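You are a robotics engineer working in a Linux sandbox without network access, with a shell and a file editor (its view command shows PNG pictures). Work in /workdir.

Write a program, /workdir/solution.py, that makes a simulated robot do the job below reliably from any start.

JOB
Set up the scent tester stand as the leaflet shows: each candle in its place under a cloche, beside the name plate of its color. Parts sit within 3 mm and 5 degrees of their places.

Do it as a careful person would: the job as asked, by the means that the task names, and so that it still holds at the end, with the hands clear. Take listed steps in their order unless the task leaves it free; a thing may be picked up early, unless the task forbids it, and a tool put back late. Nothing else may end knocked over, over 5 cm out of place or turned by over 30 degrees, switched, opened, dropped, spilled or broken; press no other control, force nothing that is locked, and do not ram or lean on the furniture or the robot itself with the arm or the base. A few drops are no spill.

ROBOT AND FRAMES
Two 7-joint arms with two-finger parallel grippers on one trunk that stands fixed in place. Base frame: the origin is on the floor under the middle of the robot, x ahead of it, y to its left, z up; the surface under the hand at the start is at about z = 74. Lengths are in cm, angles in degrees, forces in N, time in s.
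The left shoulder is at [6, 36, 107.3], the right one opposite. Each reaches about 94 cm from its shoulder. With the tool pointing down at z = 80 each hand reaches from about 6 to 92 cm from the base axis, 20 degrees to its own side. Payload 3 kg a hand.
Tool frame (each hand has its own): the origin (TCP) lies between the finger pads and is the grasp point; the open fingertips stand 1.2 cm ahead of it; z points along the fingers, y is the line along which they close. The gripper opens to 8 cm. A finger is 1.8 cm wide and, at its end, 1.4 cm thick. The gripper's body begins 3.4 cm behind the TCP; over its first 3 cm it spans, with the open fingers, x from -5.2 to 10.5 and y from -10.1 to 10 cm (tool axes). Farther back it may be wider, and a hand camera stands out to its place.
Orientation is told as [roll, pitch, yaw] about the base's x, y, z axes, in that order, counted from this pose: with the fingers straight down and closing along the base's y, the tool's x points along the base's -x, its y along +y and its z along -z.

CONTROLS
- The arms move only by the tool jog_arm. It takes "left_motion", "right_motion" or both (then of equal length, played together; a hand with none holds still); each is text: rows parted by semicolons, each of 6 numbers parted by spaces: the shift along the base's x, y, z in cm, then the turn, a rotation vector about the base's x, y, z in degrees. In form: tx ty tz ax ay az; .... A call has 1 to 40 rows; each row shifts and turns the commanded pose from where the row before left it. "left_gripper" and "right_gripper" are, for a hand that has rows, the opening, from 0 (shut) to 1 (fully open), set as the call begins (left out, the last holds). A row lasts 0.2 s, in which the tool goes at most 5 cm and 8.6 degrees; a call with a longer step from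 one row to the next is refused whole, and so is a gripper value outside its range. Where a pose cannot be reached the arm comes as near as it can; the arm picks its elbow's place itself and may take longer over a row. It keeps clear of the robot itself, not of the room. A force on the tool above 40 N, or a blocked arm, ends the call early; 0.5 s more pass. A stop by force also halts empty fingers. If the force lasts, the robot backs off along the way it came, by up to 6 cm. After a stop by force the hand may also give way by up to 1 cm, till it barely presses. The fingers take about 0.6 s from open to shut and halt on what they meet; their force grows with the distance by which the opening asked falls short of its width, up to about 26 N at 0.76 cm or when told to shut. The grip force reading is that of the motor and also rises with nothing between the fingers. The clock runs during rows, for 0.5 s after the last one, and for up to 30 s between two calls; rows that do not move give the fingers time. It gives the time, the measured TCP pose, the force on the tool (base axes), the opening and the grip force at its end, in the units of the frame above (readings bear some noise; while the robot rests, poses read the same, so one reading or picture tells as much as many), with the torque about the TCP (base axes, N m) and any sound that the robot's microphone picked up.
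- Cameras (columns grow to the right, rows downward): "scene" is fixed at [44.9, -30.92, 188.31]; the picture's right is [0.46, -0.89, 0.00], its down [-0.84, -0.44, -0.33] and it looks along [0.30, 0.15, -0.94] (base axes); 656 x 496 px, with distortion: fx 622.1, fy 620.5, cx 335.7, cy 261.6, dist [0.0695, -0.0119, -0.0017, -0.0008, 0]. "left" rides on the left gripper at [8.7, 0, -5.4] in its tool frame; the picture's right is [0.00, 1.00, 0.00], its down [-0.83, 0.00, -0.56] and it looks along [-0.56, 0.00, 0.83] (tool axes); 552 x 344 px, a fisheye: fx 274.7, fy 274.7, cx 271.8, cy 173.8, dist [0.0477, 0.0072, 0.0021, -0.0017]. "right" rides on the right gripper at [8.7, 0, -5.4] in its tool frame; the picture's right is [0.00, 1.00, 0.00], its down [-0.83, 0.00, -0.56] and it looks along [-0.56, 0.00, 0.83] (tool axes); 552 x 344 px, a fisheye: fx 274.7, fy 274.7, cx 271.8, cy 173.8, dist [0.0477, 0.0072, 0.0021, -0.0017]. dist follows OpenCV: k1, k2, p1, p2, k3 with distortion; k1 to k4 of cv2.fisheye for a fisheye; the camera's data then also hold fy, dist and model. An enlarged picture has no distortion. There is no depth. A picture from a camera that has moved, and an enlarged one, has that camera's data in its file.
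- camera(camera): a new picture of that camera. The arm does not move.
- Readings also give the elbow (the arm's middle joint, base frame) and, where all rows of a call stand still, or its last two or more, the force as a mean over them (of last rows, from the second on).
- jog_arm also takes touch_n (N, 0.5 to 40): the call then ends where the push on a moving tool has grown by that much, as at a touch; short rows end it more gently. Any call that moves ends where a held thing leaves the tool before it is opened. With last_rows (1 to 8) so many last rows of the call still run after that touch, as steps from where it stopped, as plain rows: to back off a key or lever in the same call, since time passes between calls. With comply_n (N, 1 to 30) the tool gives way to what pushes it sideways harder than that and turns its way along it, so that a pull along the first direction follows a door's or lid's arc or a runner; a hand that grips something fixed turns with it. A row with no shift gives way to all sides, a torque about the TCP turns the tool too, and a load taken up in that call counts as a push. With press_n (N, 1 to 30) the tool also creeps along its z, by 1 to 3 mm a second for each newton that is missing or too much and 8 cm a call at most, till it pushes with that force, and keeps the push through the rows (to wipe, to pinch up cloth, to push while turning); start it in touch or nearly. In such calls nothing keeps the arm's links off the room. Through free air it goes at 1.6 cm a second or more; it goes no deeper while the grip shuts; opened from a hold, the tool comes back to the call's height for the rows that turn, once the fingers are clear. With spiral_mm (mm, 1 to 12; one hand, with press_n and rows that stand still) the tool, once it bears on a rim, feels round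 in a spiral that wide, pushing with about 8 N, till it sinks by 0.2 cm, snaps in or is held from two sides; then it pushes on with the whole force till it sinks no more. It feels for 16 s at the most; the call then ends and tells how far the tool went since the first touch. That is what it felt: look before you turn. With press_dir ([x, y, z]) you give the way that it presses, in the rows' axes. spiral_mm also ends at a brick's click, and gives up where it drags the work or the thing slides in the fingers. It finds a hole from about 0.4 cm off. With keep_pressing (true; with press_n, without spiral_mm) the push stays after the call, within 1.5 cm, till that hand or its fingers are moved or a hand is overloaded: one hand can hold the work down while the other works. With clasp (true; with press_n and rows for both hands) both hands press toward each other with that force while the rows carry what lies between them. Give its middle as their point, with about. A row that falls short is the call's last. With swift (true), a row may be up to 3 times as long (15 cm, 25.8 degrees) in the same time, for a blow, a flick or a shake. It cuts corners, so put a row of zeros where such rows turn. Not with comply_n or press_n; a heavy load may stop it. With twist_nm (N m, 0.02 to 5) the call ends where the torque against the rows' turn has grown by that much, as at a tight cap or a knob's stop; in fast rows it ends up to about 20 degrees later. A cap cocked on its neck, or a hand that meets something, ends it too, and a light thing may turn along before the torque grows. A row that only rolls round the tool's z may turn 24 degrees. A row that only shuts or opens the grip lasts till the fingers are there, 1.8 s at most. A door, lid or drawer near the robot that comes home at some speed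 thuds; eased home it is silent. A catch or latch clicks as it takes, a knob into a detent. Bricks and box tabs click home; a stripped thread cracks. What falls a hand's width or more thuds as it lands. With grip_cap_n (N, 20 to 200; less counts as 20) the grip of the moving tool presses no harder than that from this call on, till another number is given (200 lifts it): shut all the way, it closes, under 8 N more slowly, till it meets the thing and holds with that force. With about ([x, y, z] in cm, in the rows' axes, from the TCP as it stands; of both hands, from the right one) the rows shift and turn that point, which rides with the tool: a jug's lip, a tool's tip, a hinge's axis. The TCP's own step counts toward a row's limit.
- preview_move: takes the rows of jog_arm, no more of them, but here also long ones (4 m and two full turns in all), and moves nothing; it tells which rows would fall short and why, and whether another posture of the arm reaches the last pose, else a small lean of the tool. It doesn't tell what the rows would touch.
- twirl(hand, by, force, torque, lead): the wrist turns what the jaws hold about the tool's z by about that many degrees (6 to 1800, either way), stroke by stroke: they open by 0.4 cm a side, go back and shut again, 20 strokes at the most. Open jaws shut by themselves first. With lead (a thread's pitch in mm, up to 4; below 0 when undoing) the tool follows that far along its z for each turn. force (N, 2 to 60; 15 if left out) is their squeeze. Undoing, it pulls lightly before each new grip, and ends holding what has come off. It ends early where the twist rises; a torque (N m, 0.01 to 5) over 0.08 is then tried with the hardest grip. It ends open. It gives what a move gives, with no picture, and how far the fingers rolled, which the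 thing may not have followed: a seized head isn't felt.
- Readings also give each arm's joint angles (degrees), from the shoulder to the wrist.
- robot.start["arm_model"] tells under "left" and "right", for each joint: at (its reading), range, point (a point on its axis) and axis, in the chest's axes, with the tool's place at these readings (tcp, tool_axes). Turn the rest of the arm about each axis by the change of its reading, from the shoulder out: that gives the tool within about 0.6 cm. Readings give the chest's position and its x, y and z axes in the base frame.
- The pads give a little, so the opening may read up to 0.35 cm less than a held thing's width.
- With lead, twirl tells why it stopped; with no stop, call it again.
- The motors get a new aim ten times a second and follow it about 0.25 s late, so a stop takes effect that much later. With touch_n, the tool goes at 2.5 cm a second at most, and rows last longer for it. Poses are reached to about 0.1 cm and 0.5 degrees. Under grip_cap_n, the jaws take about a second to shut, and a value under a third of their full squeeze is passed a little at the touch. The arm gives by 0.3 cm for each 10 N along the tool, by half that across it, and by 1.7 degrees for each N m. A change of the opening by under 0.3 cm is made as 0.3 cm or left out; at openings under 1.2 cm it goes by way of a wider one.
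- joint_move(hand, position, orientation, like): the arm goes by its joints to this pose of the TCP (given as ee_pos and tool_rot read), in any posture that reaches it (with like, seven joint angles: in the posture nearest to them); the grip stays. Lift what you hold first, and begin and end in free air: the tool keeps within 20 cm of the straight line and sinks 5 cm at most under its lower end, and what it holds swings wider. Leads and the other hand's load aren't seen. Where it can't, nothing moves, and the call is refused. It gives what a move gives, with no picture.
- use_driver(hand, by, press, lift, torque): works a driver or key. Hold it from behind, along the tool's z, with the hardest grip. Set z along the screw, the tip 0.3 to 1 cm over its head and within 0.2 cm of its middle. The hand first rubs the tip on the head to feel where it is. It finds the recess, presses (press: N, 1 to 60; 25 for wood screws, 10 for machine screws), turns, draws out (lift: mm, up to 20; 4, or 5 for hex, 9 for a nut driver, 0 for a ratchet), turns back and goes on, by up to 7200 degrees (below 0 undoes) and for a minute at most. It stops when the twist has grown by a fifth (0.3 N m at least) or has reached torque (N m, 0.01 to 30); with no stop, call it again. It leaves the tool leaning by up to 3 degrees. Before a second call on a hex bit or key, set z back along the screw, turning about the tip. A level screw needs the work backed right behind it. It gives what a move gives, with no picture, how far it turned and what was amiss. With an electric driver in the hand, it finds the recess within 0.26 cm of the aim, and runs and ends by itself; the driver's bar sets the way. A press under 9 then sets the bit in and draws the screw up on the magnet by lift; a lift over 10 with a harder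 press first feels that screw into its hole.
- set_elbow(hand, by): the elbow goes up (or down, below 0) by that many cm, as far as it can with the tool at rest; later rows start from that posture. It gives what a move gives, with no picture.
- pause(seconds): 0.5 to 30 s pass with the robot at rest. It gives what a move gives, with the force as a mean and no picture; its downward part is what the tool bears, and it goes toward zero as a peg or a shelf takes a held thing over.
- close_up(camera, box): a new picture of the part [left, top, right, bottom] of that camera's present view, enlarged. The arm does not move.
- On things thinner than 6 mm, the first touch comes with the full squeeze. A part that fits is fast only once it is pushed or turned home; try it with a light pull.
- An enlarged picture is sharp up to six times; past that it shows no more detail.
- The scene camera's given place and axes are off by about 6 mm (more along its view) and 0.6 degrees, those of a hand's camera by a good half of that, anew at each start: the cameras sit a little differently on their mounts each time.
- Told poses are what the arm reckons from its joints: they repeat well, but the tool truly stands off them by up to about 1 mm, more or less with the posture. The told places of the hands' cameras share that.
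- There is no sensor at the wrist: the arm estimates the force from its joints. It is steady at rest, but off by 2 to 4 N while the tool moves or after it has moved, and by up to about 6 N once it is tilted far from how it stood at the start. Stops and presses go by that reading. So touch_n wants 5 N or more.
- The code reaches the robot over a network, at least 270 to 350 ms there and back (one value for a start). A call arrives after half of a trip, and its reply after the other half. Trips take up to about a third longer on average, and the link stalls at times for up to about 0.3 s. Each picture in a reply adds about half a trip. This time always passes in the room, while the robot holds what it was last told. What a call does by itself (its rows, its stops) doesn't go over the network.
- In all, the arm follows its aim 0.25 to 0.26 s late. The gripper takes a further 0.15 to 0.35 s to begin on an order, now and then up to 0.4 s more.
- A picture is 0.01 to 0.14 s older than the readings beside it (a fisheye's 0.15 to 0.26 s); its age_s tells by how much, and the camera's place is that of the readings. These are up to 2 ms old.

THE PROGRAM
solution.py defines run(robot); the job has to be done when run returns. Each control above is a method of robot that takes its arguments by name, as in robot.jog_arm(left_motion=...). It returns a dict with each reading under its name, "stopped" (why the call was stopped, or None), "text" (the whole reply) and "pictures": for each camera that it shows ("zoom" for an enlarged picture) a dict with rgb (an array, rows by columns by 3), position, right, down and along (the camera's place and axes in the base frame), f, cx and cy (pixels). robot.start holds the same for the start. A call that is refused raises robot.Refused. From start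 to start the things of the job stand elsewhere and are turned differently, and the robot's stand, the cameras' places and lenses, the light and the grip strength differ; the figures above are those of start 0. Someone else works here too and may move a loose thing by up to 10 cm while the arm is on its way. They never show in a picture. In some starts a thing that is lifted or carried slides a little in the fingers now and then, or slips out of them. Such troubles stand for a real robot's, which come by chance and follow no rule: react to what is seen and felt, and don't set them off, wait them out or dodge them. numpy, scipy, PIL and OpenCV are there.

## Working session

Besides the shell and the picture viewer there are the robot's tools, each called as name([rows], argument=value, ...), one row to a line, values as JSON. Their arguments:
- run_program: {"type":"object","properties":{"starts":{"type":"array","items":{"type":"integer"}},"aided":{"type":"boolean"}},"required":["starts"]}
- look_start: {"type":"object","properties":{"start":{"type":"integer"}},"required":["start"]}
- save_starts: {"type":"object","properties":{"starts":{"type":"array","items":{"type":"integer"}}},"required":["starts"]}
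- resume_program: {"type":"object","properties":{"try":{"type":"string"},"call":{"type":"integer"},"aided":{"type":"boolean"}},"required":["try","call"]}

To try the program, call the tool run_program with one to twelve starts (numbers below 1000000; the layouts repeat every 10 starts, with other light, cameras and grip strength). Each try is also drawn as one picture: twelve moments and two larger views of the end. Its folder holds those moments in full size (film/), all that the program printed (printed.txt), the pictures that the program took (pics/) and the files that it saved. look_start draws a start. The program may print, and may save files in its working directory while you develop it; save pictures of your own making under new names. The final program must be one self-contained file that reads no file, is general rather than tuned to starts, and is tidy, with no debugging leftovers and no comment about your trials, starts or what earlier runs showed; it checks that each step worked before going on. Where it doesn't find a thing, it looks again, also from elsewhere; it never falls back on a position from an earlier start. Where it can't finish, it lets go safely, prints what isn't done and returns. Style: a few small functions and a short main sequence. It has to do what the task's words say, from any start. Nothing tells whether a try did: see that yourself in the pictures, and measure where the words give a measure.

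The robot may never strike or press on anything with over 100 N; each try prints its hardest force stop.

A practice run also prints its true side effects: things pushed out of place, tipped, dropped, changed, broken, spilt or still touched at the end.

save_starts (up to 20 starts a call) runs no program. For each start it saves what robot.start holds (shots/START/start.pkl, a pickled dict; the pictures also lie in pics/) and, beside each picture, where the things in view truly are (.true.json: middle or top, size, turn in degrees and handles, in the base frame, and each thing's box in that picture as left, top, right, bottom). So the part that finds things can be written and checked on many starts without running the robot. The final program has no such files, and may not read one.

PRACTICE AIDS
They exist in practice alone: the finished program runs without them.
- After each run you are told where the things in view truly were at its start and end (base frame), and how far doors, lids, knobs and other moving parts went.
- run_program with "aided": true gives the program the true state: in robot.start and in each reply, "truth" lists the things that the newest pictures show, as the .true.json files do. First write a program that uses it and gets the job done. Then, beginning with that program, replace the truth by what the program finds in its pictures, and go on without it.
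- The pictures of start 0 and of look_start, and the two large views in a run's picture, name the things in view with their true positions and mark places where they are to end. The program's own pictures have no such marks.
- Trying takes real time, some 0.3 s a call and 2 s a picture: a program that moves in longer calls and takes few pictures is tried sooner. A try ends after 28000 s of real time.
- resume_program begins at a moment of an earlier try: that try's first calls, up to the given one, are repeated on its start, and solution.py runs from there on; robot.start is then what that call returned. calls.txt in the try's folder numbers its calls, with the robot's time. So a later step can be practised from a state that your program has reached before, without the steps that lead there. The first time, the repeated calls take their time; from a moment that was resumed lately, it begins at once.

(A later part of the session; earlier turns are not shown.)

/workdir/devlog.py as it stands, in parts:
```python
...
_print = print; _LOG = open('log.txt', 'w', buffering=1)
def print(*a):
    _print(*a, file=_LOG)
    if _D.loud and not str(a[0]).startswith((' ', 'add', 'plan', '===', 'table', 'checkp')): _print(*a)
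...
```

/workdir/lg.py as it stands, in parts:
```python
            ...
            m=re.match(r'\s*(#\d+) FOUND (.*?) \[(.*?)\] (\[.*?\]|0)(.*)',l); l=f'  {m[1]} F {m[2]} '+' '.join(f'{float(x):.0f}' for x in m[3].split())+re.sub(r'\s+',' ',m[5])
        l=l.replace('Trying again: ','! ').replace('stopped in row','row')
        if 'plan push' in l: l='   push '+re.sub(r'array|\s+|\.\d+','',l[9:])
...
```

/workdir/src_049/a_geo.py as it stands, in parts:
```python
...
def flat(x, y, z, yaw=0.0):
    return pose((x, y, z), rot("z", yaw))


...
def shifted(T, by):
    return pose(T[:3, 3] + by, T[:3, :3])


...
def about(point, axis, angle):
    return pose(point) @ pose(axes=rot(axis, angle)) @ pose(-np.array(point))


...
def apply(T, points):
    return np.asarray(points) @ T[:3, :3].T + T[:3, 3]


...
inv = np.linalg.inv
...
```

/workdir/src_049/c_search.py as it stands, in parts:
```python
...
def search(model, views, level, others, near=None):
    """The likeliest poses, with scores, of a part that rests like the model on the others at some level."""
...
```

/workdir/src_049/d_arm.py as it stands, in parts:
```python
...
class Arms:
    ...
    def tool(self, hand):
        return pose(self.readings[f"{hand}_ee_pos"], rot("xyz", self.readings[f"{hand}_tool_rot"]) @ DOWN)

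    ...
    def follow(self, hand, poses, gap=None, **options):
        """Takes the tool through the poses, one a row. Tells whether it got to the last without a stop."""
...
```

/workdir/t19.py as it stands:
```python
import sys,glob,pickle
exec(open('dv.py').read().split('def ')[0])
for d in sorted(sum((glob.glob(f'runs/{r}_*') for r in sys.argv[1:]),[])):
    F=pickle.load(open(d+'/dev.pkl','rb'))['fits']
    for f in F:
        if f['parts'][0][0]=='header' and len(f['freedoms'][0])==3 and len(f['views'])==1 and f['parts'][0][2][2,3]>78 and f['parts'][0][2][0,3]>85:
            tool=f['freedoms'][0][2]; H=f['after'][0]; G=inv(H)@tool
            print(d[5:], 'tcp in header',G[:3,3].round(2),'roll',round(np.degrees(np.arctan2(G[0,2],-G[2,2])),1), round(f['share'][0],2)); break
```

```bash
cd /workdir && cat > t36.py <<'E'
"""header extraction stats + where slips happen"""
import glob,re,sys
for d in sorted(sum((glob.glob(f'runs/{r}_*') for r in sys.argv[1:]),[])):
    L=[re.sub(' +',' ',l).strip() for l in open(d+'/log.txt')]
    for i,l in enumerate(L):
        if l.startswith('plan header') and '12.2' in l and not L[i+1].startswith('plan'):
            t0=re.search(r'tool0 \[(.*?)\]',l)[1].split(); J=[]; res=''
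            for m in L[i+1:i+25]:
                x=re.match(r'#\d+ jog r \[(.*?)\] F \[(.*?)\] gap (\S+)',m)
                if x: J.append((x[1].split(', '),x[2].split(', '),x[3]))
                if 'STOP' in m and not res: res=m[m.index('row'):][:75]
                if 'measure header' in m or 'Trying' in m: break
            print(d[5:].replace('start',''),'y',t0[1],'p',t0[3],'n',len(J)-1,'| last',J[-2][0][0],J[-2][0][2],'F',*J[-2][1],'g',J[0][2],J[-2][2],'->',J[-1][2],res)
E
python t36.py 036 038 044 048 049; python t19.py 044 048 049 | cut -c1-70 | paste - - 
```

```text
036_230 y -26.26 p 21.04 n 4 | last 90.68 77.74 F -16.9 -1.3 5.0 g 1.01 1.08 -> 0.6 
036_231 y -21.2 p 25. n 5 | last 90.76 77.75 F -23.1 -0.8 7.3 g 1.15 1.31 -> 0.86 row 11 (right hand): the force on the tool passed its limit at 40 N (the re
036_232 y -21.31 p 25. n 4 | last 90.64 77.71 F -23.0 -2.0 5.0 g 1.15 1.23 -> 0.59 
036_233 y -26.21 p 20.99 n 4 | last 90.72 77.61 F -19.7 -1.3 4.3 g 0.99 1.1 -> 0.61 
036_234 y -26.22 p 21.97 n 1 | last 90.72 77.72 F -13.7 0.1 3.9 g 1.13 1.13 -> 0.59 
036_235 y -21.21 p 25. n 3 | last 90.71 77.89 F -16.2 -2.0 7.5 g 1.18 1.27 -> 0.59 
036_236 y -21.27 p 25.01 n 1 | last 90.73 77.83 F -11.8 -1.3 5.9 g 1.33 1.33 -> 0.61 
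036_237 y -31.12 p 19.98 n 1 | last 90.73 77.63 F -10.4 -2.5 2.4 g 1.12 1.12 -> 0.61 
036_238 y -31.13 p 19.99 n 1 | last 90.76 77.58 F -10.3 -0.1 2.5 g 1.12 1.12 -> 0.59 row 10 (right hand): the held thing left the tool; the commanded pose is no
036_239 y -26.22 p 20.97 n 4 | last 90.76 77.78 F -20.4 -2.0 4.4 g 1.01 1.13 -> 0.6 
038_240 y -26.2 p 21.99 n 3 | last 90.74 77.72 F -16.5 -2.2 1.7 g 1.1 1.14 -> 0.61 
038_241 y -21.21 p 24.98 n 4 | last 90.62 77.73 F -19.1 -0.5 3.7 g 1.17 1.23 -> 0.6 row 11 (right hand): the held thing left the tool; the commanded pose is no
038_242 y -21.26 p 24.96 n 1 | last 90.77 77.87 F -14.7 -2.9 7.4 g 1.27 1.27 -> 0.61 
038_243 y -26.21 p 21.98 n 1 | last 90.64 77.66 F -10.5 -0.7 4.1 g 1.13 1.13 -> 0.6 
038_244 y -26.35 p 21.01 n 1 | last 90.69 77.67 F -12.3 0.2 4.1 g 1.12 1.12 -> 0.59 
038_245 y -21.27 p 25.01 n 1 | last 90.64 77.65 F -12.6 2.1 4.1 g 1.25 1.25 -> 0.61 
038_246 y -21.32 p 25. n 5 | last 90.75 77.79 F -24.2 -0.7 3.7 g 1.15 1.27 -> 0.59 
038_247 y -31.23 p 19.98 n 4 | last 90.75 77.7 F -20.4 -0.6 3.1 g 0.97 1.07 -> 0.6 
038_248 y -31.22 p 19.97 n 3 | last 90.74 77.62 F -19.4 -1.0 8.4 g 1.02 1.07 -> 0.61 
038_249 y -26.23 p 21.97 n 1 | last 90.67 77.66 F -11.1 -1.1 5.0 g 1.17 1.17 -> 0.09 row 14 (right hand): the held thing left the tool; the commanded pose is no
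044_start250 tcp in header [12.18  0.03  3.6 ] roll -10.9 0.77	044_start251 tcp in header [12.18 -0.08  3.27] roll -6.3 0.71
044_start252 tcp in header [12.23 -0.13  3.79] roll -4.2 0.68	044_start253 tcp in header [12.18 -0.    3.34] roll -5.2 0.75
044_start254 tcp in header [12.32 -0.04  3.51] roll -5.8 0.77	044_start255 tcp in header [11.92  0.14  3.74] roll -11.3 0.84
044_start256 tcp in header [12.25  0.    3.36] roll 1.3 0.72	044_start257 tcp in header [12.18 -0.    3.53] roll -8.1 0.68
044_start258 tcp in header [12.24 -0.04  3.4 ] roll -7.0 0.74	044_start259 tcp in header [12.21  0.09  3.41] roll -10.7 0.74
044_start260 tcp in header [12.16 -0.03  3.48] roll -10.3 0.72	044_start261 tcp in header [12.21 -0.07  3.83] roll -3.8 0.61
048_start270 tcp in header [12.16 -0.08  2.97] roll 11.1 0.43	048_start271 tcp in header [12.15  0.02  3.9 ] roll -16.5 0.63
048_start272 tcp in header [12.23  0.05  4.16] roll -17.9 0.71	048_start273 tcp in header [12.1   0.12  3.19] roll -7.4 0.78
048_start274 tcp in header [12.5  -0.07  3.28] roll 6.6 0.66	048_start275 tcp in header [12.25 -0.04  3.53] roll -2.5 0.75
048_start276 tcp in header [12.22  0.06  3.31] roll -6.8 0.71	048_start277 tcp in header [12.16  0.04  3.58] roll 1.9 0.39
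048_start278 tcp in header [12.19 -0.1   3.27] roll -3.3 0.69	048_start279 tcp in header [12.03  0.03  3.49] roll -10.9 0.79
048_start280 tcp in header [12.41  0.16  3.28] roll 2.0 0.77	048_start281 tcp in header [12.14  0.14  3.62] roll -5.4 0.65
049_start282 tcp in header [12.07 -0.03  3.52] roll -2.5 0.65	049_start283 tcp in header [12.2  -0.06  3.25] roll -6.9 0.75
049_start284 tcp in header [12.27 -0.    3.58] roll -7.3 0.71	049_start285 tcp in header [12.25  0.08  3.53] roll -10.6 0.76
049_start287 tcp in header [12.37  0.08  3.26] roll -10.6 0.72	049_start288 tcp in header [12.22 -0.05  3.34] roll -8.1 0.69
049_start289 tcp in header [12.32  0.11  3.87] roll -6.1 0.74	049_start290 tcp in header [12.43  0.09  3.36] roll -1.5 0.68
049_start291 tcp in header [12.25 -0.01  3.85] roll -11.3 0.54	049_start292 tcp in header [12.18 -0.12  3.5 ] roll -11.7 0.71
049_start293 tcp in header [12.15  0.    3.85] roll -10.8 0.65	Traceback (most recent call last):
  File "/workdir/t36.py", line 13, in <module>
    print(d[5:].replace('start',''),'y',t0[1],'p',t0[3],'n',len(J)-1,'| last',J[-2][0][0],J[-2][0][2],'F',*J[-2][1],'g',J[0][2],J[-2][2],'->',J[-1][2],res)
                                                                              ~^^^^
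IndexError: list index out of range
```

```bash
cd /workdir && for d in runs/0{33,36,38,44,49}_*; do grep -B3 "held thing left" $d/log.txt | grep -E "way |held thing" | sed -E 's/ +/ /g; s/the commanded pose is now.*\[([0-9][^]]*)\] \[.*/\1/; s/stopped in//' | tr '\n' ' ' | cut -c1-330 | sed "s#^#${d:5:3}_${d: -3} #"; echo; done | grep -v '^$'
```

```text
033_211  #285 STOP  row 30 (left hand): the held thing left the tool; 70.67, -7.11, 99.66 
033_213  #336 STOP  row 10 (right hand): the held thing left the tool; 60.56, 2.27, 81.44  #398 STOP  row 7 (right hand): the held thing left the tool; 66.34, -34.25, 83.08  #514 STOP  row 9 (right hand): the held thing left the tool; 61.57, -44.95, 85.32 
036_230  #336 STOP  row 7 (left hand): the held thing left the tool; 84.54, 12.09, 93.73  #409 STOP  row 15 (left hand): the held thing left the tool; 77.05, 26.1, 98.14 
036_231  #308 STOP  row 35 (left hand): the held thing left the tool; 70.61, -7.0, 91.62  #328 STOP  row 8 (left hand): the held thing left the tool; 73.52, -7.07, 89.48 
036_233  #72 STOP  row 6 (right hand): the held thing left the tool; 92.3, -35.15, 91.44 
036_238  #79 STOP  row 10 (right hand): the held thing left the tool; 90.74, -31.52, 79.07 
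038_241  #68 STOP  row 11 (right hand): the held thing left the tool; 90.65, -21.43, 79.41 
038_243  #275 STOP  row 7 (left hand): the held thing left the tool; 70.55, -12.85, 89.68 
038_244  #125 STOP  row 10 (left hand): the held thing left the tool; 76.34, 22.29, 79.25 
038_249  #65 STOP  row 14 (right hand): the held thing left the tool; 89.14, -26.74, 81.78 
044_251  #149 STOP  row 7 (left hand): the held thing left the tool; 82.03, 43.38, 78.17 
044_253  way purple candle foot z [ 4 4 4 5 8 13 13 8] 0.3s  #320 STOP  row 10 (left hand): the held thing left the tool; 64.68, 11.57, 80.53 
044_254  #196 STOP  row 10 (left hand): the held thing left the tool; 84.77, 5.5, 81.75  #221 STOP  row 6 (left hand): the held thing left the tool; 84.66, 5.35, 80.24 
044_256  way tier foot z [ 4 6 8 8 8 10 16 20 18 17 17 16 12 8] 1.1s  #146 STOP  row 15 (left hand): the held thing left the tool; 68.23, 28.46, 83.42 
044_261  #65 STOP  row 12 (right hand): the held thing left the tool; 90.2, -21.45, 79.93  way yellow plate foot z [ 5 5 8 13 13 14 15 15 13] 0.6s  #271 STOP  row 19 (left hand): the held thing left the tool; 70.52, 0.2, 93.17 
049_284  way cup foot z [4 6 6 9 9 7 5 5] 0.2s  #44 STOP  row 8 (right hand): the held thing left the tool; 59.09, -33.84, 82.57 
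049_285  way cloche foot z [ 9 13 16 16 16 14 14 11] 0.6s  #444 STOP  row 1 (right hand): the held thing left the tool; 63.94, -28.86, 84.27 
049_286  #93 STOP  row 14 (right hand): the held thing left the tool; 89.17, -21.43, 81.97 
049_288  way yellow candle foot z [4 6 6 5 5 5 5 5 5] 0.2s  #43 STOP  row 10 (left hand): the held thing left the tool; 68.47, 9.83, 81.22  way yellow candle foot z [6 5 5 5 5 5 5] 0.2s  #67 STOP  row 5 (left hand): the held thing left the tool; 68.89, 6.49, 81.9 
049_293  way tier foot z [ 4 5 6 7 8 13 19 22 22 22 22 21 13] 0.9s  #165 STOP  row 13 (left hand): the held thing left the tool; 74.78, 25.43, 81.98 
```

```bash
cd /workdir && cat xh.py | head -60; ls -d runs/039* runs/04[0-3]*; for d in runs/04[0-3]*; do echo "## $d"; grep -E "jog r|STOP" $d/log.txt | sed -E 's/ +/ /g' | cut -c1-110 | tail -12; done 2>/dev/null | head -90
```

```text
def run(robot):
    a = {'pictures': {'left': dict(position=[0,0,0], right=[1,0,0], down=[0,1,0], along=[0,0,1], rgb=np.zeros((9,9,3)))}}
    class R: start = {**robot.start, 'pictures': {'left': a['pictures']['left'], 'right': a['pictures']['left']}}; jog_arm = robot.jog_arm
    bench = Arms(R); hand = 'right'; H = flat(90.94, -14.15, 74.4, -90.26)
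    def say(tag, pic=False):
        h = None
        if pic:
            r = robot.camera(camera='scene'); t = r['truth']; t = t['things'] if isinstance(t, dict) else t
            h = [x for x in t if 'header' in x['name']]
        r = bench.readings; _print(tag, round(r['t'],1), r['right_ee_pos'], r['right_contact_force'], r['right_finger_gap'], r['right_gripper_force'], str(bench.readings['stopped'])[:40], h and (h[0]['centre'], h[0]['yaw'], h[0]['tilt'], h[0]['foot_top_z']))
    tool, corner = bench.tool(hand), (13.5, 0, 1.1)
    poses = [H @ about(corner, "y", angle) @ inv(H) @ tool for angle in np.linspace(0, 9, 6)[1:]]
    for back, up in [(0, 0.4)] * 2 + [(0.2, 0.13)] * 10 + [(0.2, 0.4)] * 2:
        poses.append(shifted(poses[-1], H[:3, :3] @ [0, -back, up]))
    bench.follow(hand, poses); say('out', 1)
runs/039_start249
runs/040_start249
runs/041_start249
runs/042_start249
runs/043_start249
## runs/040_start249
## runs/041_start249
## runs/042_start249
## runs/043_start249
```

```bash
cd /workdir && for d in runs/039* runs/04[0-3]*; do echo "## $d"; cat $d/printed.txt | cut -c1-170 | tail -22; tail -8 $d/solution.py | cut -c1-170 | head -0; done
```

```text
## runs/039_start249
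Traceback (most recent call last):
  File "solution.py", line 1492, in run
    bench = Arms(R); hand = 'right'; H = flat(90.94, -14.15, 74.4, -90.26)
  File "solution.py", line 581, in __init__
    self.seat = {hand: inv(self.tool(hand)) @ self.lens[hand].told for hand in HANDS}
                           ~~~~~~~~~^^^^^^
  File "solution.py", line 584, in tool
    return pose(self.readings[f"{hand}_ee_pos"], rot("xyz", self.readings[f"{hand}_tool_rot"]) @ DOWN)
                ~~~~~~~~~~~~~^^^^^^^^^^^^^^^^^^
KeyError: 'left_ee_pos'
## runs/040_start249
start [90.67, -26.33, 77.67] [-11.1, -1.1, 5.0] 1.17 17.2 None ([90.8, -14.0, 76.9], -90.0, 4, [74.6, 79.2])
5 [90.54, -26.64, 77.74] [-14.3, 1.1, 1.7] 1.03 19.6 None ([90.7, -14.5, 79.3], -90.0, 12, [74.6, 83.9])
7 [90.53, -26.64, 77.74] [-5.9, 3.0, -8.7] 1.03 19.0 None ([90.7, -14.5, 79.3], -90.0, 12, [74.6, 84.0])
9 [90.37, -26.61, 78.83] [-11.4, 2.2, -4.0] 0.97 15.8 None ([90.7, -14.4, 79.9], -91.0, 14, [75.4, 84.4])
11 [90.41, -26.7, 79.43] [0.1, 0.8, 0.6] 0.59 21.8 None ([91.0, -14.5, 80.2], -91.0, 23, [76.2, 84.1])
12 [89.9, -26.75, 80.21] [0.0, 0.1, -0.7] 0.59 21.9 None ([90.5, -14.5, 81.0], -91.0, 23, [77.0, 84.9])
14 [89.11, -26.67, 81.81] [1.0, 0.6, -1.8] 0.59 22.2 None ([89.7, -14.5, 82.6], -91.0, 23, [78.6, 86.5])
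## runs/041_start249
14 [89.14, -26.74, 81.8] [-0.7, 1.6, 0.4] 0.09 0.0 stopped in row 14 (right hand): the held ([87.1, -14.3, 75.2], -90.0, 113, [74.0, 76.4])
## runs/042_start249
roll 211.2 [90.54, -26.64, 77.76] [-13.6, -0.9, 3.4] 1.06 19.2 None ([90.7, -14.5, 79.1], -90.0, 11, [74.6, 83.6])
0 213.1 [90.52, -26.64, 77.76] [-7.8, 0.4, -1.4] 1.06 19.3 None ([90.7, -14.5, 79.1], -90.0, 11, [74.6, 83.6])
1 215.0 [90.5, -26.61, 78.03] [-10.6, 0.5, -4.5] 1.03 17.7 None ([90.7, -14.4, 78.9], -90.0, 10, [74.9, 83.0])
2 217.4 [90.34, -26.61, 78.33] [-11.8, 0.8, -4.7] 0.9 16.8 None ([90.5, -14.3, 79.0], -90.0, 13, [75.2, 82.8])
3 220.1 [90.6, -26.73, 79.24] [2.8, -0.2, 2.4] 0.62 19.8 None ([92.5, -14.4, 77.7], -97.0, 23, [74.3, 81.1])
out 222.0 [89.27, -26.71, 81.43] [1.3, 0.5, -1.5] 0.59 20.3 None ([91.4, -14.6, 78.7], -99.0, 25, [74.0, 83.3])
## runs/043_start249
out 213.6 [88.95, -26.71, 79.98] [1.6, 2.5, 1.2] 0.0 34.1 stopped in row 18 (right hand): the held ([90.9, -14.1, 76.9], -90.0, 0, [74.6, 79.2])
```

```bash
cd /workdir && cat build.py; grep -E "jog r|STOP" runs/036_start231/log.txt | sed -n 1,16p | sed -E 's/ +/ /g' | cut -c1-110
cat > xh.py <<'E'
PATH = [(0, 0.4)] * 5 + [(0.4, 0.8)] * 3
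def run(robot):
    a, b = robot.camera(camera='left'), robot.camera(camera='right')
    class R: start = {**robot.start, **b, 'pictures': {**a['pictures'], **b['pictures']}}; jog_arm = robot.jog_arm
    bench = Arms(R); hand = 'right'; tool = bench.tool(hand); H = flat(90.94, tool[1, 3] + 12.2, 74.5, -90.2)
    def say(tag, pic=False):
        h = None
        if pic:
            r = robot.camera(camera='scene'); t = r['truth']; t = t['things'] if isinstance(t, dict) else t
            h = [x for x in t if 'header' in x['name']]
        r = bench.readings; _print(tag, round(r['t'],1), r['right_ee_pos'], r['right_contact_force'], r['right_finger_gap'], r['right_gripper_force'], str(bench.readings['stopped'])[:70], h and (h[0]['centre'], h[0]['yaw'], h[0]['tilt'], h[0]['foot_top_z']))
    corner = (13.5, 0, 1.1); say('start')
    poses = [H @ about(corner, "y", angle) @ inv(H) @ tool for angle in np.linspace(0, 9, 6)[1:]]
    for back, up in PATH:
        poses.append(shifted(poses[-1], H[:3, :3] @ [0, -back, up]))
    bench.follow(hand, poses); say('out', 1)
E
python build.py extra=xh.py
```

```text
"""build.py [final] | [stop=N] [resume=RUNDIR:STEP]  (STEP = number of steps done)"""
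import sys,glob,pickle,base64
a=dict(x.split('=') for x in sys.argv[1:] if '=' in x)
s=''.join(open(f).read() for f in sorted(glob.glob('/workdir/src/*.py')))
if 'final' not in sys.argv:
    s+=open('/workdir/devlog.py').read()+f"_STOP={a.get('stop',999)}\n"
    if 'resume' in a:
        r,k=a['resume'].split(':'); d=glob.glob(f'/workdir/runs/{r}*')[0]; ck=pickle.load(open(d+'/dev.pkl','rb'))['ck'][:int(k)]
        s+=f"_RESUME=_pk.loads(_b64.b64decode({base64.b64encode(pickle.dumps(ck))!r}))\n"; print(d,'call',ck[-1]['n'])
    else: s+="_RESUME=None\n"
    if 'extra' in a: s+=open(a['extra']).read()
open('/workdir/solution.py','w').write(s); compile(s,'s','exec')
 #40 jog r [59.77, -5.57, 76.33] F [0.6, -0.4, 0.5] gap 4.32 0.1
 #41 jog r [59.75, -5.53, 76.34] F [0.5, -0.6, 0.7] gap 3.58 20.2
 #47 jog r [59.18, 16.07, 76.36] F [0.2, -1.0, 0.2] gap 3.58 20.6
 #47 STOP stopped in row 20 (right hand): the force on the tool changed by as much as was asked; the [59.18, 1
 #50 jog r [67.0, -10.13, 91.34] F [1.2, -0.5, 1.3] gap 0.0 23.5
 #53 jog r [67.03, -10.08, 76.4] F [1.1, -0.6, 0.8] gap 0.0 22.9
 #56 jog r [58.28, -9.96, 76.3] F [-0.4, 0.5, 0.6] gap 0.0 9.5
 #64 jog r [90.53, -20.99, 77.75] F [-11.1, 0.9, 5.5] gap 1.15 19.9
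 #65 jog r [90.55, -20.99, 77.75] F [-18.6, 0.6, 6.3] gap 1.15 20.7
 #66 jog r [90.58, -21.04, 77.75] F [-22.1, -1.3, 6.4] gap 1.18 21.1
 #67 jog r [90.62, -21.04, 77.74] F [-23.3, -1.5, 6.6] gap 1.18 21.7
 #68 jog r [90.76, -21.01, 77.75] F [-23.1, -0.8, 7.3] gap 1.31 22.6
 #69 jog r [90.68, -21.51, 78.84] F [1.0, -1.1, 4.2] gap 0.86 4.9
 #69 STOP stopped in row 11 (right hand): the force on the tool passed its limit at 40 N (the readin [90.68, -
 #76 jog r [56.73, -21.99, 78.74] F [0.3, -0.8, 1.5] gap 0.61 19.9
 #76 STOP stopped in row 20 (right hand): the force on the tool changed by as much as was asked; the [56.73, -
```

```bash
cd /workdir && python - <<'E'
s=open('xh.py').read()
s=s.replace("""    a, b = robot.camera(camera='left'), robot.camera(camera='right')
    class R: start = {**robot.start, **b, 'pictures': {**a['pictures'], **b['pictures']}}; jog_arm = robot.jog_arm
""","""    p = dict(position=[0,0,0], right=[1,0,0], down=[0,1,0], along=[0,0,1], rgb=np.zeros((9,9,3)))
    class R: start = {'left_ee_pos': [0,0,0], 'left_tool_rot': [0,0,0], **robot.start, 'pictures': {'left': p, 'right': p}}; jog_arm = robot.jog_arm
""")
open('xh.py','w').write(s)
E
python build.py extra=xh.py
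```

```text
(no output)
```

resume_program(try="049_start286", call=92, aided=true)

```text
start 286: the program ran to its end; ended at 309 s after 2 calls; force stops 0; side effects: none; picture: runs/050_start286/film.png
truly, at the start (base frame, cm): walnut stand base middle [74.7, -9.0, 74.8], turned -90.0 degrees; stepped side middle [75.4, -44.3, 83.5], turned -90.0 degrees; stepped side middle [75.4, -50.7, 83.5], turned -90.0 degrees; tester tier middle [81.1, 28.5, 74.6], turned -2.0 degrees; tester tier middle [82.2, 44.5, 74.6], turned 153.0 degrees; header board middle [90.9, -9.0, 76.9], turned -90.0 degrees; purple tester candle middle [70.7, 17.4, 75.2], turned 72.0 degrees; glass cloche middle [59.1, -23.8, 77.2], turned -102.0 degrees; purple name plate middle [79.3, 10.5, 76.6], turned -90.0 degrees; green tester candle middle [61.3, 19.2, 75.2], turned -44.0 degrees; glass cloche middle [66.9, -35.4, 77.2], turned -83.0 degrees; green name plate middle [84.5, 10.5, 76.6], turned -90.0 degrees; yellow tester candle middle [65.4, 8.9, 75.2], turned 177.0 degrees; glass cloche middle [78.2, -27.5, 77.2], turned 176.0 degrees; yellow name plate middle [79.3, 17.1, 76.6], turned -90.0 degrees; pink tester candle middle [59.4, 1.1, 75.2], turned 32.0 degrees
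truly, at the end (base frame, cm): walnut stand base middle [67.0, -9.3, 74.8], turned -90.0 degrees; stepped side middle [75.4, -44.3, 83.5], turned -90.0 degrees; stepped side middle [75.4, -50.7, 83.5], turned -90.0 degrees; tester tier middle [81.1, 28.5, 74.6], turned -2.0 degrees; tester tier middle [82.2, 44.5, 74.6], turned 153.0 degrees; header board middle [94.2, -9.8, 75.3], turned -90.0 degrees; purple tester candle middle [70.7, 17.4, 75.2], turned 72.0 degrees; glass cloche middle [59.0, -31.1, 77.2], turned -117.0 degrees; purple name plate middle [79.3, 10.5, 76.6], turned -90.0 degrees; green tester candle middle [61.3, 19.2, 75.2], turned -44.0 degrees; glass cloche middle [66.9, -35.4, 77.2], turned -83.0 degrees; green name plate middle [84.5, 10.5, 76.6], turned -90.0 degrees; yellow tester candle middle [65.4, 8.9, 75.2], turned 177.0 degrees; glass cloche middle [78.2, -27.5, 77.2], turned 176.0 degrees; yellow name plate middle [79.3, 17.1, 76.6], turned -90.0 degrees; pink tester candle middle [58.8, 29.0, 75.2], turned 47.0 degrees
start 304.8 [90.62, -21.01, 77.76] [-12.4, -2.0, 6.3] 1.22 17.3 None None
out 307.9 [90.28, -21.46, 81.42] [-0.9, 0.2, 0.1] 0.0 0.0 stopped in row 12 (right hand): the held thing left the tool; the comm ([94.2, -9.8, 75.3], -90.0, 64, [74.0, 76.6])
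```

```bash
cd /workdir && python - <<'E'
s=open('xh.py').read()
s=s.replace("PATH = [(0, 0.4)] * 5 + [(0.4, 0.8)] * 3","PATH = [(0, 0.4)] * 4\nMORE = [(0, .4)] * 3 + [(.4, .8)] * 4")
s+="""    for back, up in MORE:
        bench.follow(hand, [shifted(bench.tool(hand), H[:3, :3] @ [0, -back, up])]); say('more', 1)
"""
open('xh.py','w').write(s)
E
python build.py extra=xh.py
```

```text
(no output)
```

resume_program(try="049_start286", call=92, aided=true)

```text
start 286: the program ran to its end; ended at 321 s after 16 calls; force stops 0; side effects: bar header is still touched; picture: runs/051_start286/film.png
truly, at the start (base frame, cm): walnut stand base middle [74.7, -9.0, 74.8], turned -90.0 degrees; stepped side middle [75.4, -44.3, 83.5], turned -90.0 degrees; stepped side middle [75.4, -50.7, 83.5], turned -90.0 degrees; tester tier middle [81.1, 28.5, 74.6], turned -2.0 degrees; tester tier middle [82.2, 44.5, 74.6], turned 153.0 degrees; header board middle [90.9, -9.0, 76.9], turned -90.0 degrees; purple tester candle middle [70.7, 17.4, 75.2], turned 72.0 degrees; glass cloche middle [59.1, -23.8, 77.2], turned -102.0 degrees; purple name plate middle [79.3, 10.5, 76.6], turned -90.0 degrees; green tester candle middle [61.3, 19.2, 75.2], turned -44.0 degrees; glass cloche middle [66.9, -35.4, 77.2], turned -83.0 degrees; green name plate middle [84.5, 10.5, 76.6], turned -90.0 degrees; yellow tester candle middle [65.4, 8.9, 75.2], turned 177.0 degrees; glass cloche middle [78.2, -27.5, 77.2], turned 176.0 degrees; yellow name plate middle [79.3, 17.1, 76.6], turned -90.0 degrees; pink tester candle middle [59.4, 1.1, 75.2], turned 32.0 degrees
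truly, at the end (base frame, cm): walnut stand base middle [67.0, -9.3, 74.8], turned -90.0 degrees; stepped side middle [75.4, -44.3, 83.5], turned -90.0 degrees; stepped side middle [75.4, -50.7, 83.5], turned -90.0 degrees; tester tier middle [81.1, 28.5, 74.6], turned -2.0 degrees; tester tier middle [82.2, 44.5, 74.6], turned 153.0 degrees; header board middle [91.3, -9.5, 82.0], turned -97.0 degrees; purple tester candle middle [70.7, 17.4, 75.2], turned 72.0 degrees; glass cloche middle [59.0, -31.1, 77.2], turned -117.0 degrees; purple name plate middle [79.3, 10.5, 76.6], turned -90.0 degrees; green tester candle middle [61.3, 19.2, 75.2], turned -44.0 degrees; glass cloche middle [66.9, -35.4, 77.2], turned -83.0 degrees; green name plate middle [84.5, 10.5, 76.6], turned -90.0 degrees; yellow tester candle middle [65.4, 8.9, 75.2], turned 177.0 degrees; glass cloche middle [78.2, -27.5, 77.2], turned 176.0 degrees; yellow name plate middle [79.3, 17.1, 76.6], turned -90.0 degrees; pink tester candle middle [58.8, 29.0, 75.2], turned 47.0 degrees
start 304.8 [90.62, -21.01, 77.76] [-12.4, -2.0, 6.3] 1.22 17.3 None None
out 308.0 [90.51, -21.28, 79.07] [-15.1, 0.4, -2.8] 1.15 19.9 None ([91.1, -9.3, 79.1], -92.0, 8, [75.6, 82.7])
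more 310.5 [90.93, -21.45, 79.94] [-0.5, -0.9, -0.3] 0.6 17.8 None ([92.9, -9.5, 78.0], -97.0, 26, [74.5, 81.4])
more 312.2 [90.92, -21.45, 80.31] [0.1, -0.5, -0.9] 0.6 17.6 None ([92.9, -9.6, 78.3], -97.0, 26, [74.9, 81.8])
more 313.8 [90.94, -21.46, 80.73] [-0.4, -0.2, -0.9] 0.6 17.9 None ([92.9, -9.5, 78.8], -97.0, 26, [75.3, 82.2])
more 315.6 [90.53, -21.47, 81.57] [-0.2, 1.2, 0.1] 0.6 17.6 None ([92.5, -9.6, 79.6], -97.0, 26, [76.1, 83.1])
more 317.4 [90.11, -21.42, 82.34] [-1.1, -0.1, 0.3] 0.6 17.7 None ([92.1, -9.5, 80.4], -97.0, 26, [76.9, 83.8])
more 319.0 [89.7, -21.45, 83.07] [-1.1, 0.0, 0.3] 0.6 18.1 None ([91.7, -9.5, 81.1], -97.0, 26, [77.6, 84.6])
more 320.7 [89.36, -21.47, 83.95] [-0.3, -0.4, -0.2] 0.6 18.0 None ([91.3, -9.6, 82.0], -97.0, 26, [78.5, 85.5])
```

```bash
cd /workdir && cat > xh.py <<'E'
def run(robot):
    p = dict(position=[0,0,0], right=[1,0,0], down=[0,1,0], along=[0,0,1], rgb=np.zeros((9,9,3)))
    class R: start = {'left_ee_pos': [0,0,0], 'left_tool_rot': [0,0,0], **robot.start, 'pictures': {'left': p, 'right': p}}; jog_arm = robot.jog_arm
    bench = Arms(R); hand = 'right'; tool = bench.tool(hand); H = flat(90.94, tool[1, 3] + 12.2, 74.5, -90.2)
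    def say(tag, pic=False):
        h = None; r = bench.readings; extra = ''
        if pic:
            t = robot.camera(camera='scene')['truth']; t = t['things'] if isinstance(t, dict) else t
            h = [x for x in t if 'header' in x['name']][0]
            d = apply(inv(bench.tool(hand)), h['centre']); extra = (h['centre'], h['yaw'], h['tilt'], h['foot_top_z'], 'in tool', d.round(1).tolist())
        _print(tag, r['right_ee_pos'], r['right_contact_force'], r['right_finger_gap'], r['right_gripper_force'], str(r['stopped'])[:70], extra)
    def go(path, poses=None, **k):
        poses = poses or [bench.tool(hand)]
        for back, up in path: poses.append(shifted(poses[-1], H[:3, :3] @ [0, -back, up]))
        bench.follow(hand, poses, **k)
    say('start')
    roll = [H @ about((13.5, 0, 1.1), "y", angle) @ inv(H) @ tool for angle in np.linspace(0, 9, 6)[1:]]
#BODY
    go([(0, .4)] * 2, roll); say('up', 1)
    go([(0, 0)] + [(.1, .3)] * 4 + [(.4, .8)] * 3, grip_cap_n=200); say('out', 1)
E
python build.py extra=xh.py
```

```text
(no output)
```

resume_program(try="049_start286", call=92, aided=true)

```text
start 286: the program ran to its end; ended at 311 s after 4 calls; force stops 1, the hardest at 52 N; side effects: bar header is still touched; picture: runs/052_start286/film.png
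truly, at the start (base frame, cm): walnut stand base middle [74.7, -9.0, 74.8], turned -90.0 degrees; stepped side middle [75.4, -44.3, 83.5], turned -90.0 degrees; stepped side middle [75.4, -50.7, 83.5], turned -90.0 degrees; tester tier middle [81.1, 28.5, 74.6], turned -2.0 degrees; tester tier middle [82.2, 44.5, 74.6], turned 153.0 degrees; header board middle [90.9, -9.0, 76.9], turned -90.0 degrees; purple tester candle middle [70.7, 17.4, 75.2], turned 72.0 degrees; glass cloche middle [59.1, -23.8, 77.2], turned -102.0 degrees; purple name plate middle [79.3, 10.5, 76.6], turned -90.0 degrees; green tester candle middle [61.3, 19.2, 75.2], turned -44.0 degrees; glass cloche middle [66.9, -35.4, 77.2], turned -83.0 degrees; green name plate middle [84.5, 10.5, 76.6], turned -90.0 degrees; yellow tester candle middle [65.4, 8.9, 75.2], turned 177.0 degrees; glass cloche middle [78.2, -27.5, 77.2], turned 176.0 degrees; yellow name plate middle [79.3, 17.1, 76.6], turned -90.0 degrees; pink tester candle middle [59.4, 1.1, 75.2], turned 32.0 degrees
truly, at the end (base frame, cm): walnut stand base middle [67.0, -9.3, 74.8], turned -90.0 degrees; stepped side middle [75.4, -44.3, 83.5], turned -90.0 degrees; stepped side middle [75.4, -50.7, 83.5], turned -90.0 degrees; tester tier middle [81.1, 28.5, 74.6], turned -2.0 degrees; tester tier middle [82.2, 44.5, 74.6], turned 153.0 degrees; header board middle [90.6, -9.5, 79.3], turned -90.0 degrees; purple tester candle middle [70.7, 17.4, 75.2], turned 72.0 degrees; glass cloche middle [59.0, -31.1, 77.2], turned -117.0 degrees; purple name plate middle [79.3, 10.5, 76.6], turned -90.0 degrees; green tester candle middle [61.3, 19.2, 75.2], turned -44.0 degrees; glass cloche middle [66.9, -35.4, 77.2], turned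 -83.0 degrees; green name plate middle [84.5, 10.5, 76.6], turned -90.0 degrees; yellow tester candle middle [65.4, 8.9, 75.2], turned 177.0 degrees; glass cloche middle [78.2, -27.5, 77.2], turned 176.0 degrees; yellow name plate middle [79.3, 17.1, 76.6], turned -90.0 degrees; pink tester candle middle [58.8, 29.0, 75.2], turned 47.0 degrees
start [90.62, -21.01, 77.76] [-12.4, -2.0, 6.3] 1.22 17.3 None 
up [90.53, -21.37, 77.86] [-8.4, 1.8, -5.9] 1.15 19.4 None ([90.7, -9.4, 78.8], -90.0, 10, [74.6, 83.1], 'in tool', [12.0, -0.3, 0.9])
out [90.49, -21.46, 78.02] [10.7, 3.1, -2.6] 1.01 42.3 stopped in row 7 (right hand): the force on the tool passed its limit  ([90.6, -9.5, 79.2], -90.0, 12, [74.7, 83.8], 'in tool', [12.0, -0.1, 0.8])
```

resume_program(try="038_start249", call=64, aided=true)

```text
start 249: the program ran to its end; ended at 215 s after 4 calls; force stops 1, the hardest at 48 N; side effects: bar header is still touched; picture: runs/053_start249/film.png
truly, at the start (base frame, cm): walnut stand base middle [75.6, -14.5, 74.8], turned -88.0 degrees; stepped side middle [75.4, -49.3, 83.5], turned -90.0 degrees; stepped side middle [75.4, -55.7, 83.5], turned -90.0 degrees; tester tier middle [74.4, 20.2, 74.6], turned 0.0 degrees; tester tier middle [73.4, 32.5, 74.6], turned -175.0 degrees; header board middle [90.9, -14.0, 76.9], turned -90.0 degrees; purple tester candle middle [66.8, 12.5, 75.2], turned -75.0 degrees; glass cloche middle [59.5, -30.0, 77.2], turned 178.0 degrees; purple name plate middle [79.3, 5.5, 76.6], turned -90.0 degrees; green tester candle middle [60.5, 13.0, 75.2], turned -163.0 degrees; glass cloche middle [61.6, -38.9, 77.2], turned 79.0 degrees; green name plate middle [84.5, 5.5, 76.6], turned -90.0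 degrees; yellow tester candle middle [65.0, 6.2, 75.2], turned -101.0 degrees; glass cloche middle [75.1, -34.7, 77.2], turned -75.0 degrees; yellow name plate middle [79.3, 12.1, 76.6], turned -90.0 degrees; pink tester candle middle [71.3, 6.0, 75.2], turned -67.0 degrees
truly, at the end (base frame, cm): walnut stand base middle [66.8, -14.5, 74.8], turned -89.0 degrees; stepped side middle [75.4, -49.3, 83.5], turned -90.0 degrees; stepped side middle [75.4, -55.7, 83.5], turned -90.0 degrees; tester tier middle [74.4, 20.2, 74.6], turned 0.0 degrees; tester tier middle [73.4, 32.5, 74.6], turned -175.0 degrees; header board middle [90.5, -14.6, 79.6], turned -89.0 degrees; purple tester candle middle [66.8, 12.5, 75.2], turned -75.0 degrees; glass cloche middle [59.1, -48.7, 77.2], turned 164.0 degrees; purple name plate middle [79.3, 5.5, 76.6], turned -90.0 degrees; green tester candle middle [60.5, 13.0, 75.2], turned -163.0 degrees; glass cloche middle [61.6, -38.9, 77.2], turned 79.0 degrees; green name plate middle [84.5, 5.5, 76.6], turned -90.0 degrees; yellow tester candle middle [65.0, 6.2, 75.2], turned -101.0 degrees; glass cloche middle [75.1, -34.7, 77.2], turned -75.0 degrees; yellow name plate middle [79.3, 12.1, 76.6], turned -90.0 degrees; pink tester candle middle [71.3, 6.0, 75.2], turned -67.0 degrees
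start [90.67, -26.33, 77.67] [-11.1, -1.1, 5.0] 1.17 17.2 None 
up [90.52, -26.65, 77.77] [-5.6, 1.2, -7.1] 1.03 18.4 None ([90.7, -14.5, 79.1], -90.0, 11, [74.6, 83.6], 'in tool', [12.2, -0.1, 0.6])
out [90.36, -26.8, 78.7] [-4.0, -2.0, 2.4] 0.95 37.6 stopped in row 8 (right hand): the force on the tool passed its limit  ([90.5, -14.6, 79.6], -89.0, 13, [74.8, 84.4], 'in tool', [12.2, -0.2, 1.1])
```

```bash
cd /workdir && python - <<'E'
s=open('xh.py').read()
s=s[:s.index('#BODY')]+'''#BODY
    go([(0, .4)] * 2, roll); say('up')
    for _ in range(5):
        missing = tool[2, 3] + 0.75 - bench.tool(hand)[2, 3]
        if missing < .2: break
        go([(0, min(missing, .4))]); say('more')
    say('ready', 1)
    go([(.25, .1)] * 3); say('back', 1)
    go([(.2, .25)] * 2 + [(.4, .8)] * 3); say('out', 1)
'''
open('xh.py','w').write(s)
E
python build.py extra=xh.py
```

```text
(no output)
```

resume_program(try="049_start286", call=92, aided=true)

```text
start 286: the program ran to its end; ended at 315 s after 7 calls; force stops 0; side effects: bar header is still touched; picture: runs/054_start286/film.png
truly, at the start (base frame, cm): walnut stand base middle [74.7, -9.0, 74.8], turned -90.0 degrees; stepped side middle [75.4, -44.3, 83.5], turned -90.0 degrees; stepped side middle [75.4, -50.7, 83.5], turned -90.0 degrees; tester tier middle [81.1, 28.5, 74.6], turned -2.0 degrees; tester tier middle [82.2, 44.5, 74.6], turned 153.0 degrees; header board middle [90.9, -9.0, 76.9], turned -90.0 degrees; purple tester candle middle [70.7, 17.4, 75.2], turned 72.0 degrees; glass cloche middle [59.1, -23.8, 77.2], turned -102.0 degrees; purple name plate middle [79.3, 10.5, 76.6], turned -90.0 degrees; green tester candle middle [61.3, 19.2, 75.2], turned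 -44.0 degrees; glass cloche middle [66.9, -35.4, 77.2], turned -83.0 degrees; green name plate middle [84.5, 10.5, 76.6], turned -90.0 degrees; yellow tester candle middle [65.4, 8.9, 75.2], turned 177.0 degrees; glass cloche middle [78.2, -27.5, 77.2], turned 176.0 degrees; yellow name plate middle [79.3, 17.1, 76.6], turned -90.0 degrees; pink tester candle middle [59.4, 1.1, 75.2], turned 32.0 degrees
truly, at the end (base frame, cm): walnut stand base middle [67.0, -9.3, 74.8], turned -90.0 degrees; stepped side middle [75.4, -44.3, 83.5], turned -90.0 degrees; stepped side middle [75.4, -50.7, 83.5], turned -90.0 degrees; tester tier middle [81.1, 28.5, 74.6], turned -2.0 degrees; tester tier middle [82.2, 44.5, 74.6], turned 153.0 degrees; header board middle [90.2, -9.6, 80.8], turned -95.0 degrees; purple tester candle middle [70.7, 17.4, 75.2], turned 72.0 degrees; glass cloche middle [59.0, -31.1, 77.2], turned -117.0 degrees; purple name plate middle [79.3, 10.5, 76.6], turned -90.0 degrees; green tester candle middle [61.3, 19.2, 75.2], turned -44.0 degrees; glass cloche middle [66.9, -35.4, 77.2], turned -83.0 degrees; green name plate middle [84.5, 10.5, 76.6], turned -90.0 degrees; yellow tester candle middle [65.4, 8.9, 75.2], turned 177.0 degrees; glass cloche middle [78.2, -27.5, 77.2], turned 176.0 degrees; yellow name plate middle [79.3, 17.1, 76.6], turned -90.0 degrees; pink tester candle middle [58.8, 29.0, 75.2], turned 47.0 degrees
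start [90.62, -21.01, 77.76] [-12.4, -2.0, 6.3] 1.22 17.3 None 
up [90.53, -21.37, 77.86] [-8.4, 1.8, -5.9] 1.15 19.4 None 
more [90.5, -21.37, 78.32] [-14.8, 1.7, -4.9] 1.17 20.7 None 
ready [90.5, -21.37, 78.32] [-14.8, 1.7, -4.9] 1.17 20.7 None ([90.7, -9.3, 78.6], -90.0, 8, [75.1, 82.2], 'in tool', [12.0, -0.5, 1.5])
back [90.16, -21.43, 79.5] [-0.4, 0.1, 1.3] 0.6 32.3 None ([91.8, -9.6, 78.0], -95.0, 25, [75.5, 80.6], 'in tool', [11.5, 0.0, 3.7])
out [88.61, -21.43, 82.32] [-1.1, -0.3, 1.3] 0.6 17.8 None ([90.2, -9.6, 80.8], -95.0, 25, [78.2, 83.4], 'in tool', [11.5, -0.0, 3.6])
```

resume_program(try="038_start249", call=64, aided=true)

```text
start 249: the program ran to its end; ended at 219 s after 7 calls; force stops 0; side effects: bar header is still touched; picture: runs/055_start249/film.png
truly, at the start (base frame, cm): walnut stand base middle [75.6, -14.5, 74.8], turned -88.0 degrees; stepped side middle [75.4, -49.3, 83.5], turned -90.0 degrees; stepped side middle [75.4, -55.7, 83.5], turned -90.0 degrees; tester tier middle [74.4, 20.2, 74.6], turned 0.0 degrees; tester tier middle [73.4, 32.5, 74.6], turned -175.0 degrees; header board middle [90.9, -14.0, 76.9], turned -90.0 degrees; purple tester candle middle [66.8, 12.5, 75.2], turned -75.0 degrees; glass cloche middle [59.5, -30.0, 77.2], turned 178.0 degrees; purple name plate middle [79.3, 5.5, 76.6], turned -90.0 degrees; green tester candle middle [60.5, 13.0, 75.2], turned -163.0 degrees; glass cloche middle [61.6, -38.9, 77.2], turned 79.0 degrees; green name plate middle [84.5, 5.5, 76.6], turned -90.0 degrees; yellow tester candle middle [65.0, 6.2, 75.2], turned -101.0 degrees; glass cloche middle [75.1, -34.7, 77.2], turned -75.0 degrees; yellow name plate middle [79.3,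 12.1, 76.6], turned -90.0 degrees; pink tester candle middle [71.3, 6.0, 75.2], turned -67.0 degrees
truly, at the end (base frame, cm): walnut stand base middle [66.8, -14.5, 74.8], turned -89.0 degrees; stepped side middle [75.4, -49.3, 83.5], turned -90.0 degrees; stepped side middle [75.4, -55.7, 83.5], turned -90.0 degrees; tester tier middle [74.4, 20.2, 74.6], turned 0.0 degrees; tester tier middle [73.4, 32.5, 74.6], turned -175.0 degrees; header board middle [89.9, -14.4, 81.1], turned -94.0 degrees; purple tester candle middle [66.8, 12.5, 75.2], turned -75.0 degrees; glass cloche middle [59.1, -48.7, 77.2], turned 164.0 degrees; purple name plate middle [79.3, 5.5, 76.6], turned -90.0 degrees; green tester candle middle [60.5, 13.0, 75.2], turned -163.0 degrees; glass cloche middle [61.6, -38.9, 77.2], turned 79.0 degrees; green name plate middle [84.5, 5.5, 76.6], turned -90.0 degrees; yellow tester candle middle [65.0, 6.2, 75.2], turned -101.0 degrees; glass cloche middle [75.1, -34.7, 77.2], turned -75.0 degrees; yellow name plate middle [79.3, 12.1, 76.6], turned -90.0 degrees; pink tester candle middle [71.3, 6.0, 75.2], turned -67.0 degrees
start [90.67, -26.33, 77.67] [-11.1, -1.1, 5.0] 1.17 17.2 None 
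up [90.52, -26.65, 77.77] [-5.6, 1.2, -7.1] 1.03 18.4 None 
more [90.5, -26.65, 78.4] [-14.0, 0.4, -5.5] 1.08 20.0 None 
ready [90.5, -26.65, 78.4] [-14.0, 0.4, -5.5] 1.08 20.0 None ([90.7, -14.4, 79.4], -90.0, 10, [75.1, 83.7], 'in tool', [12.3, -0.2, 0.9])
back [90.23, -26.7, 79.35] [0.2, -0.2, -1.1] 0.59 43.8 None ([91.6, -14.4, 78.2], -94.0, 22, [75.7, 80.7], 'in tool', [12.0, 0.1, 3.4])
out [88.59, -26.71, 82.21] [0.1, 1.0, -0.3] 0.59 21.7 None ([89.9, -14.5, 81.1], -94.0, 22, [78.6, 83.6], 'in tool', [11.9, 0.0, 3.3])
```

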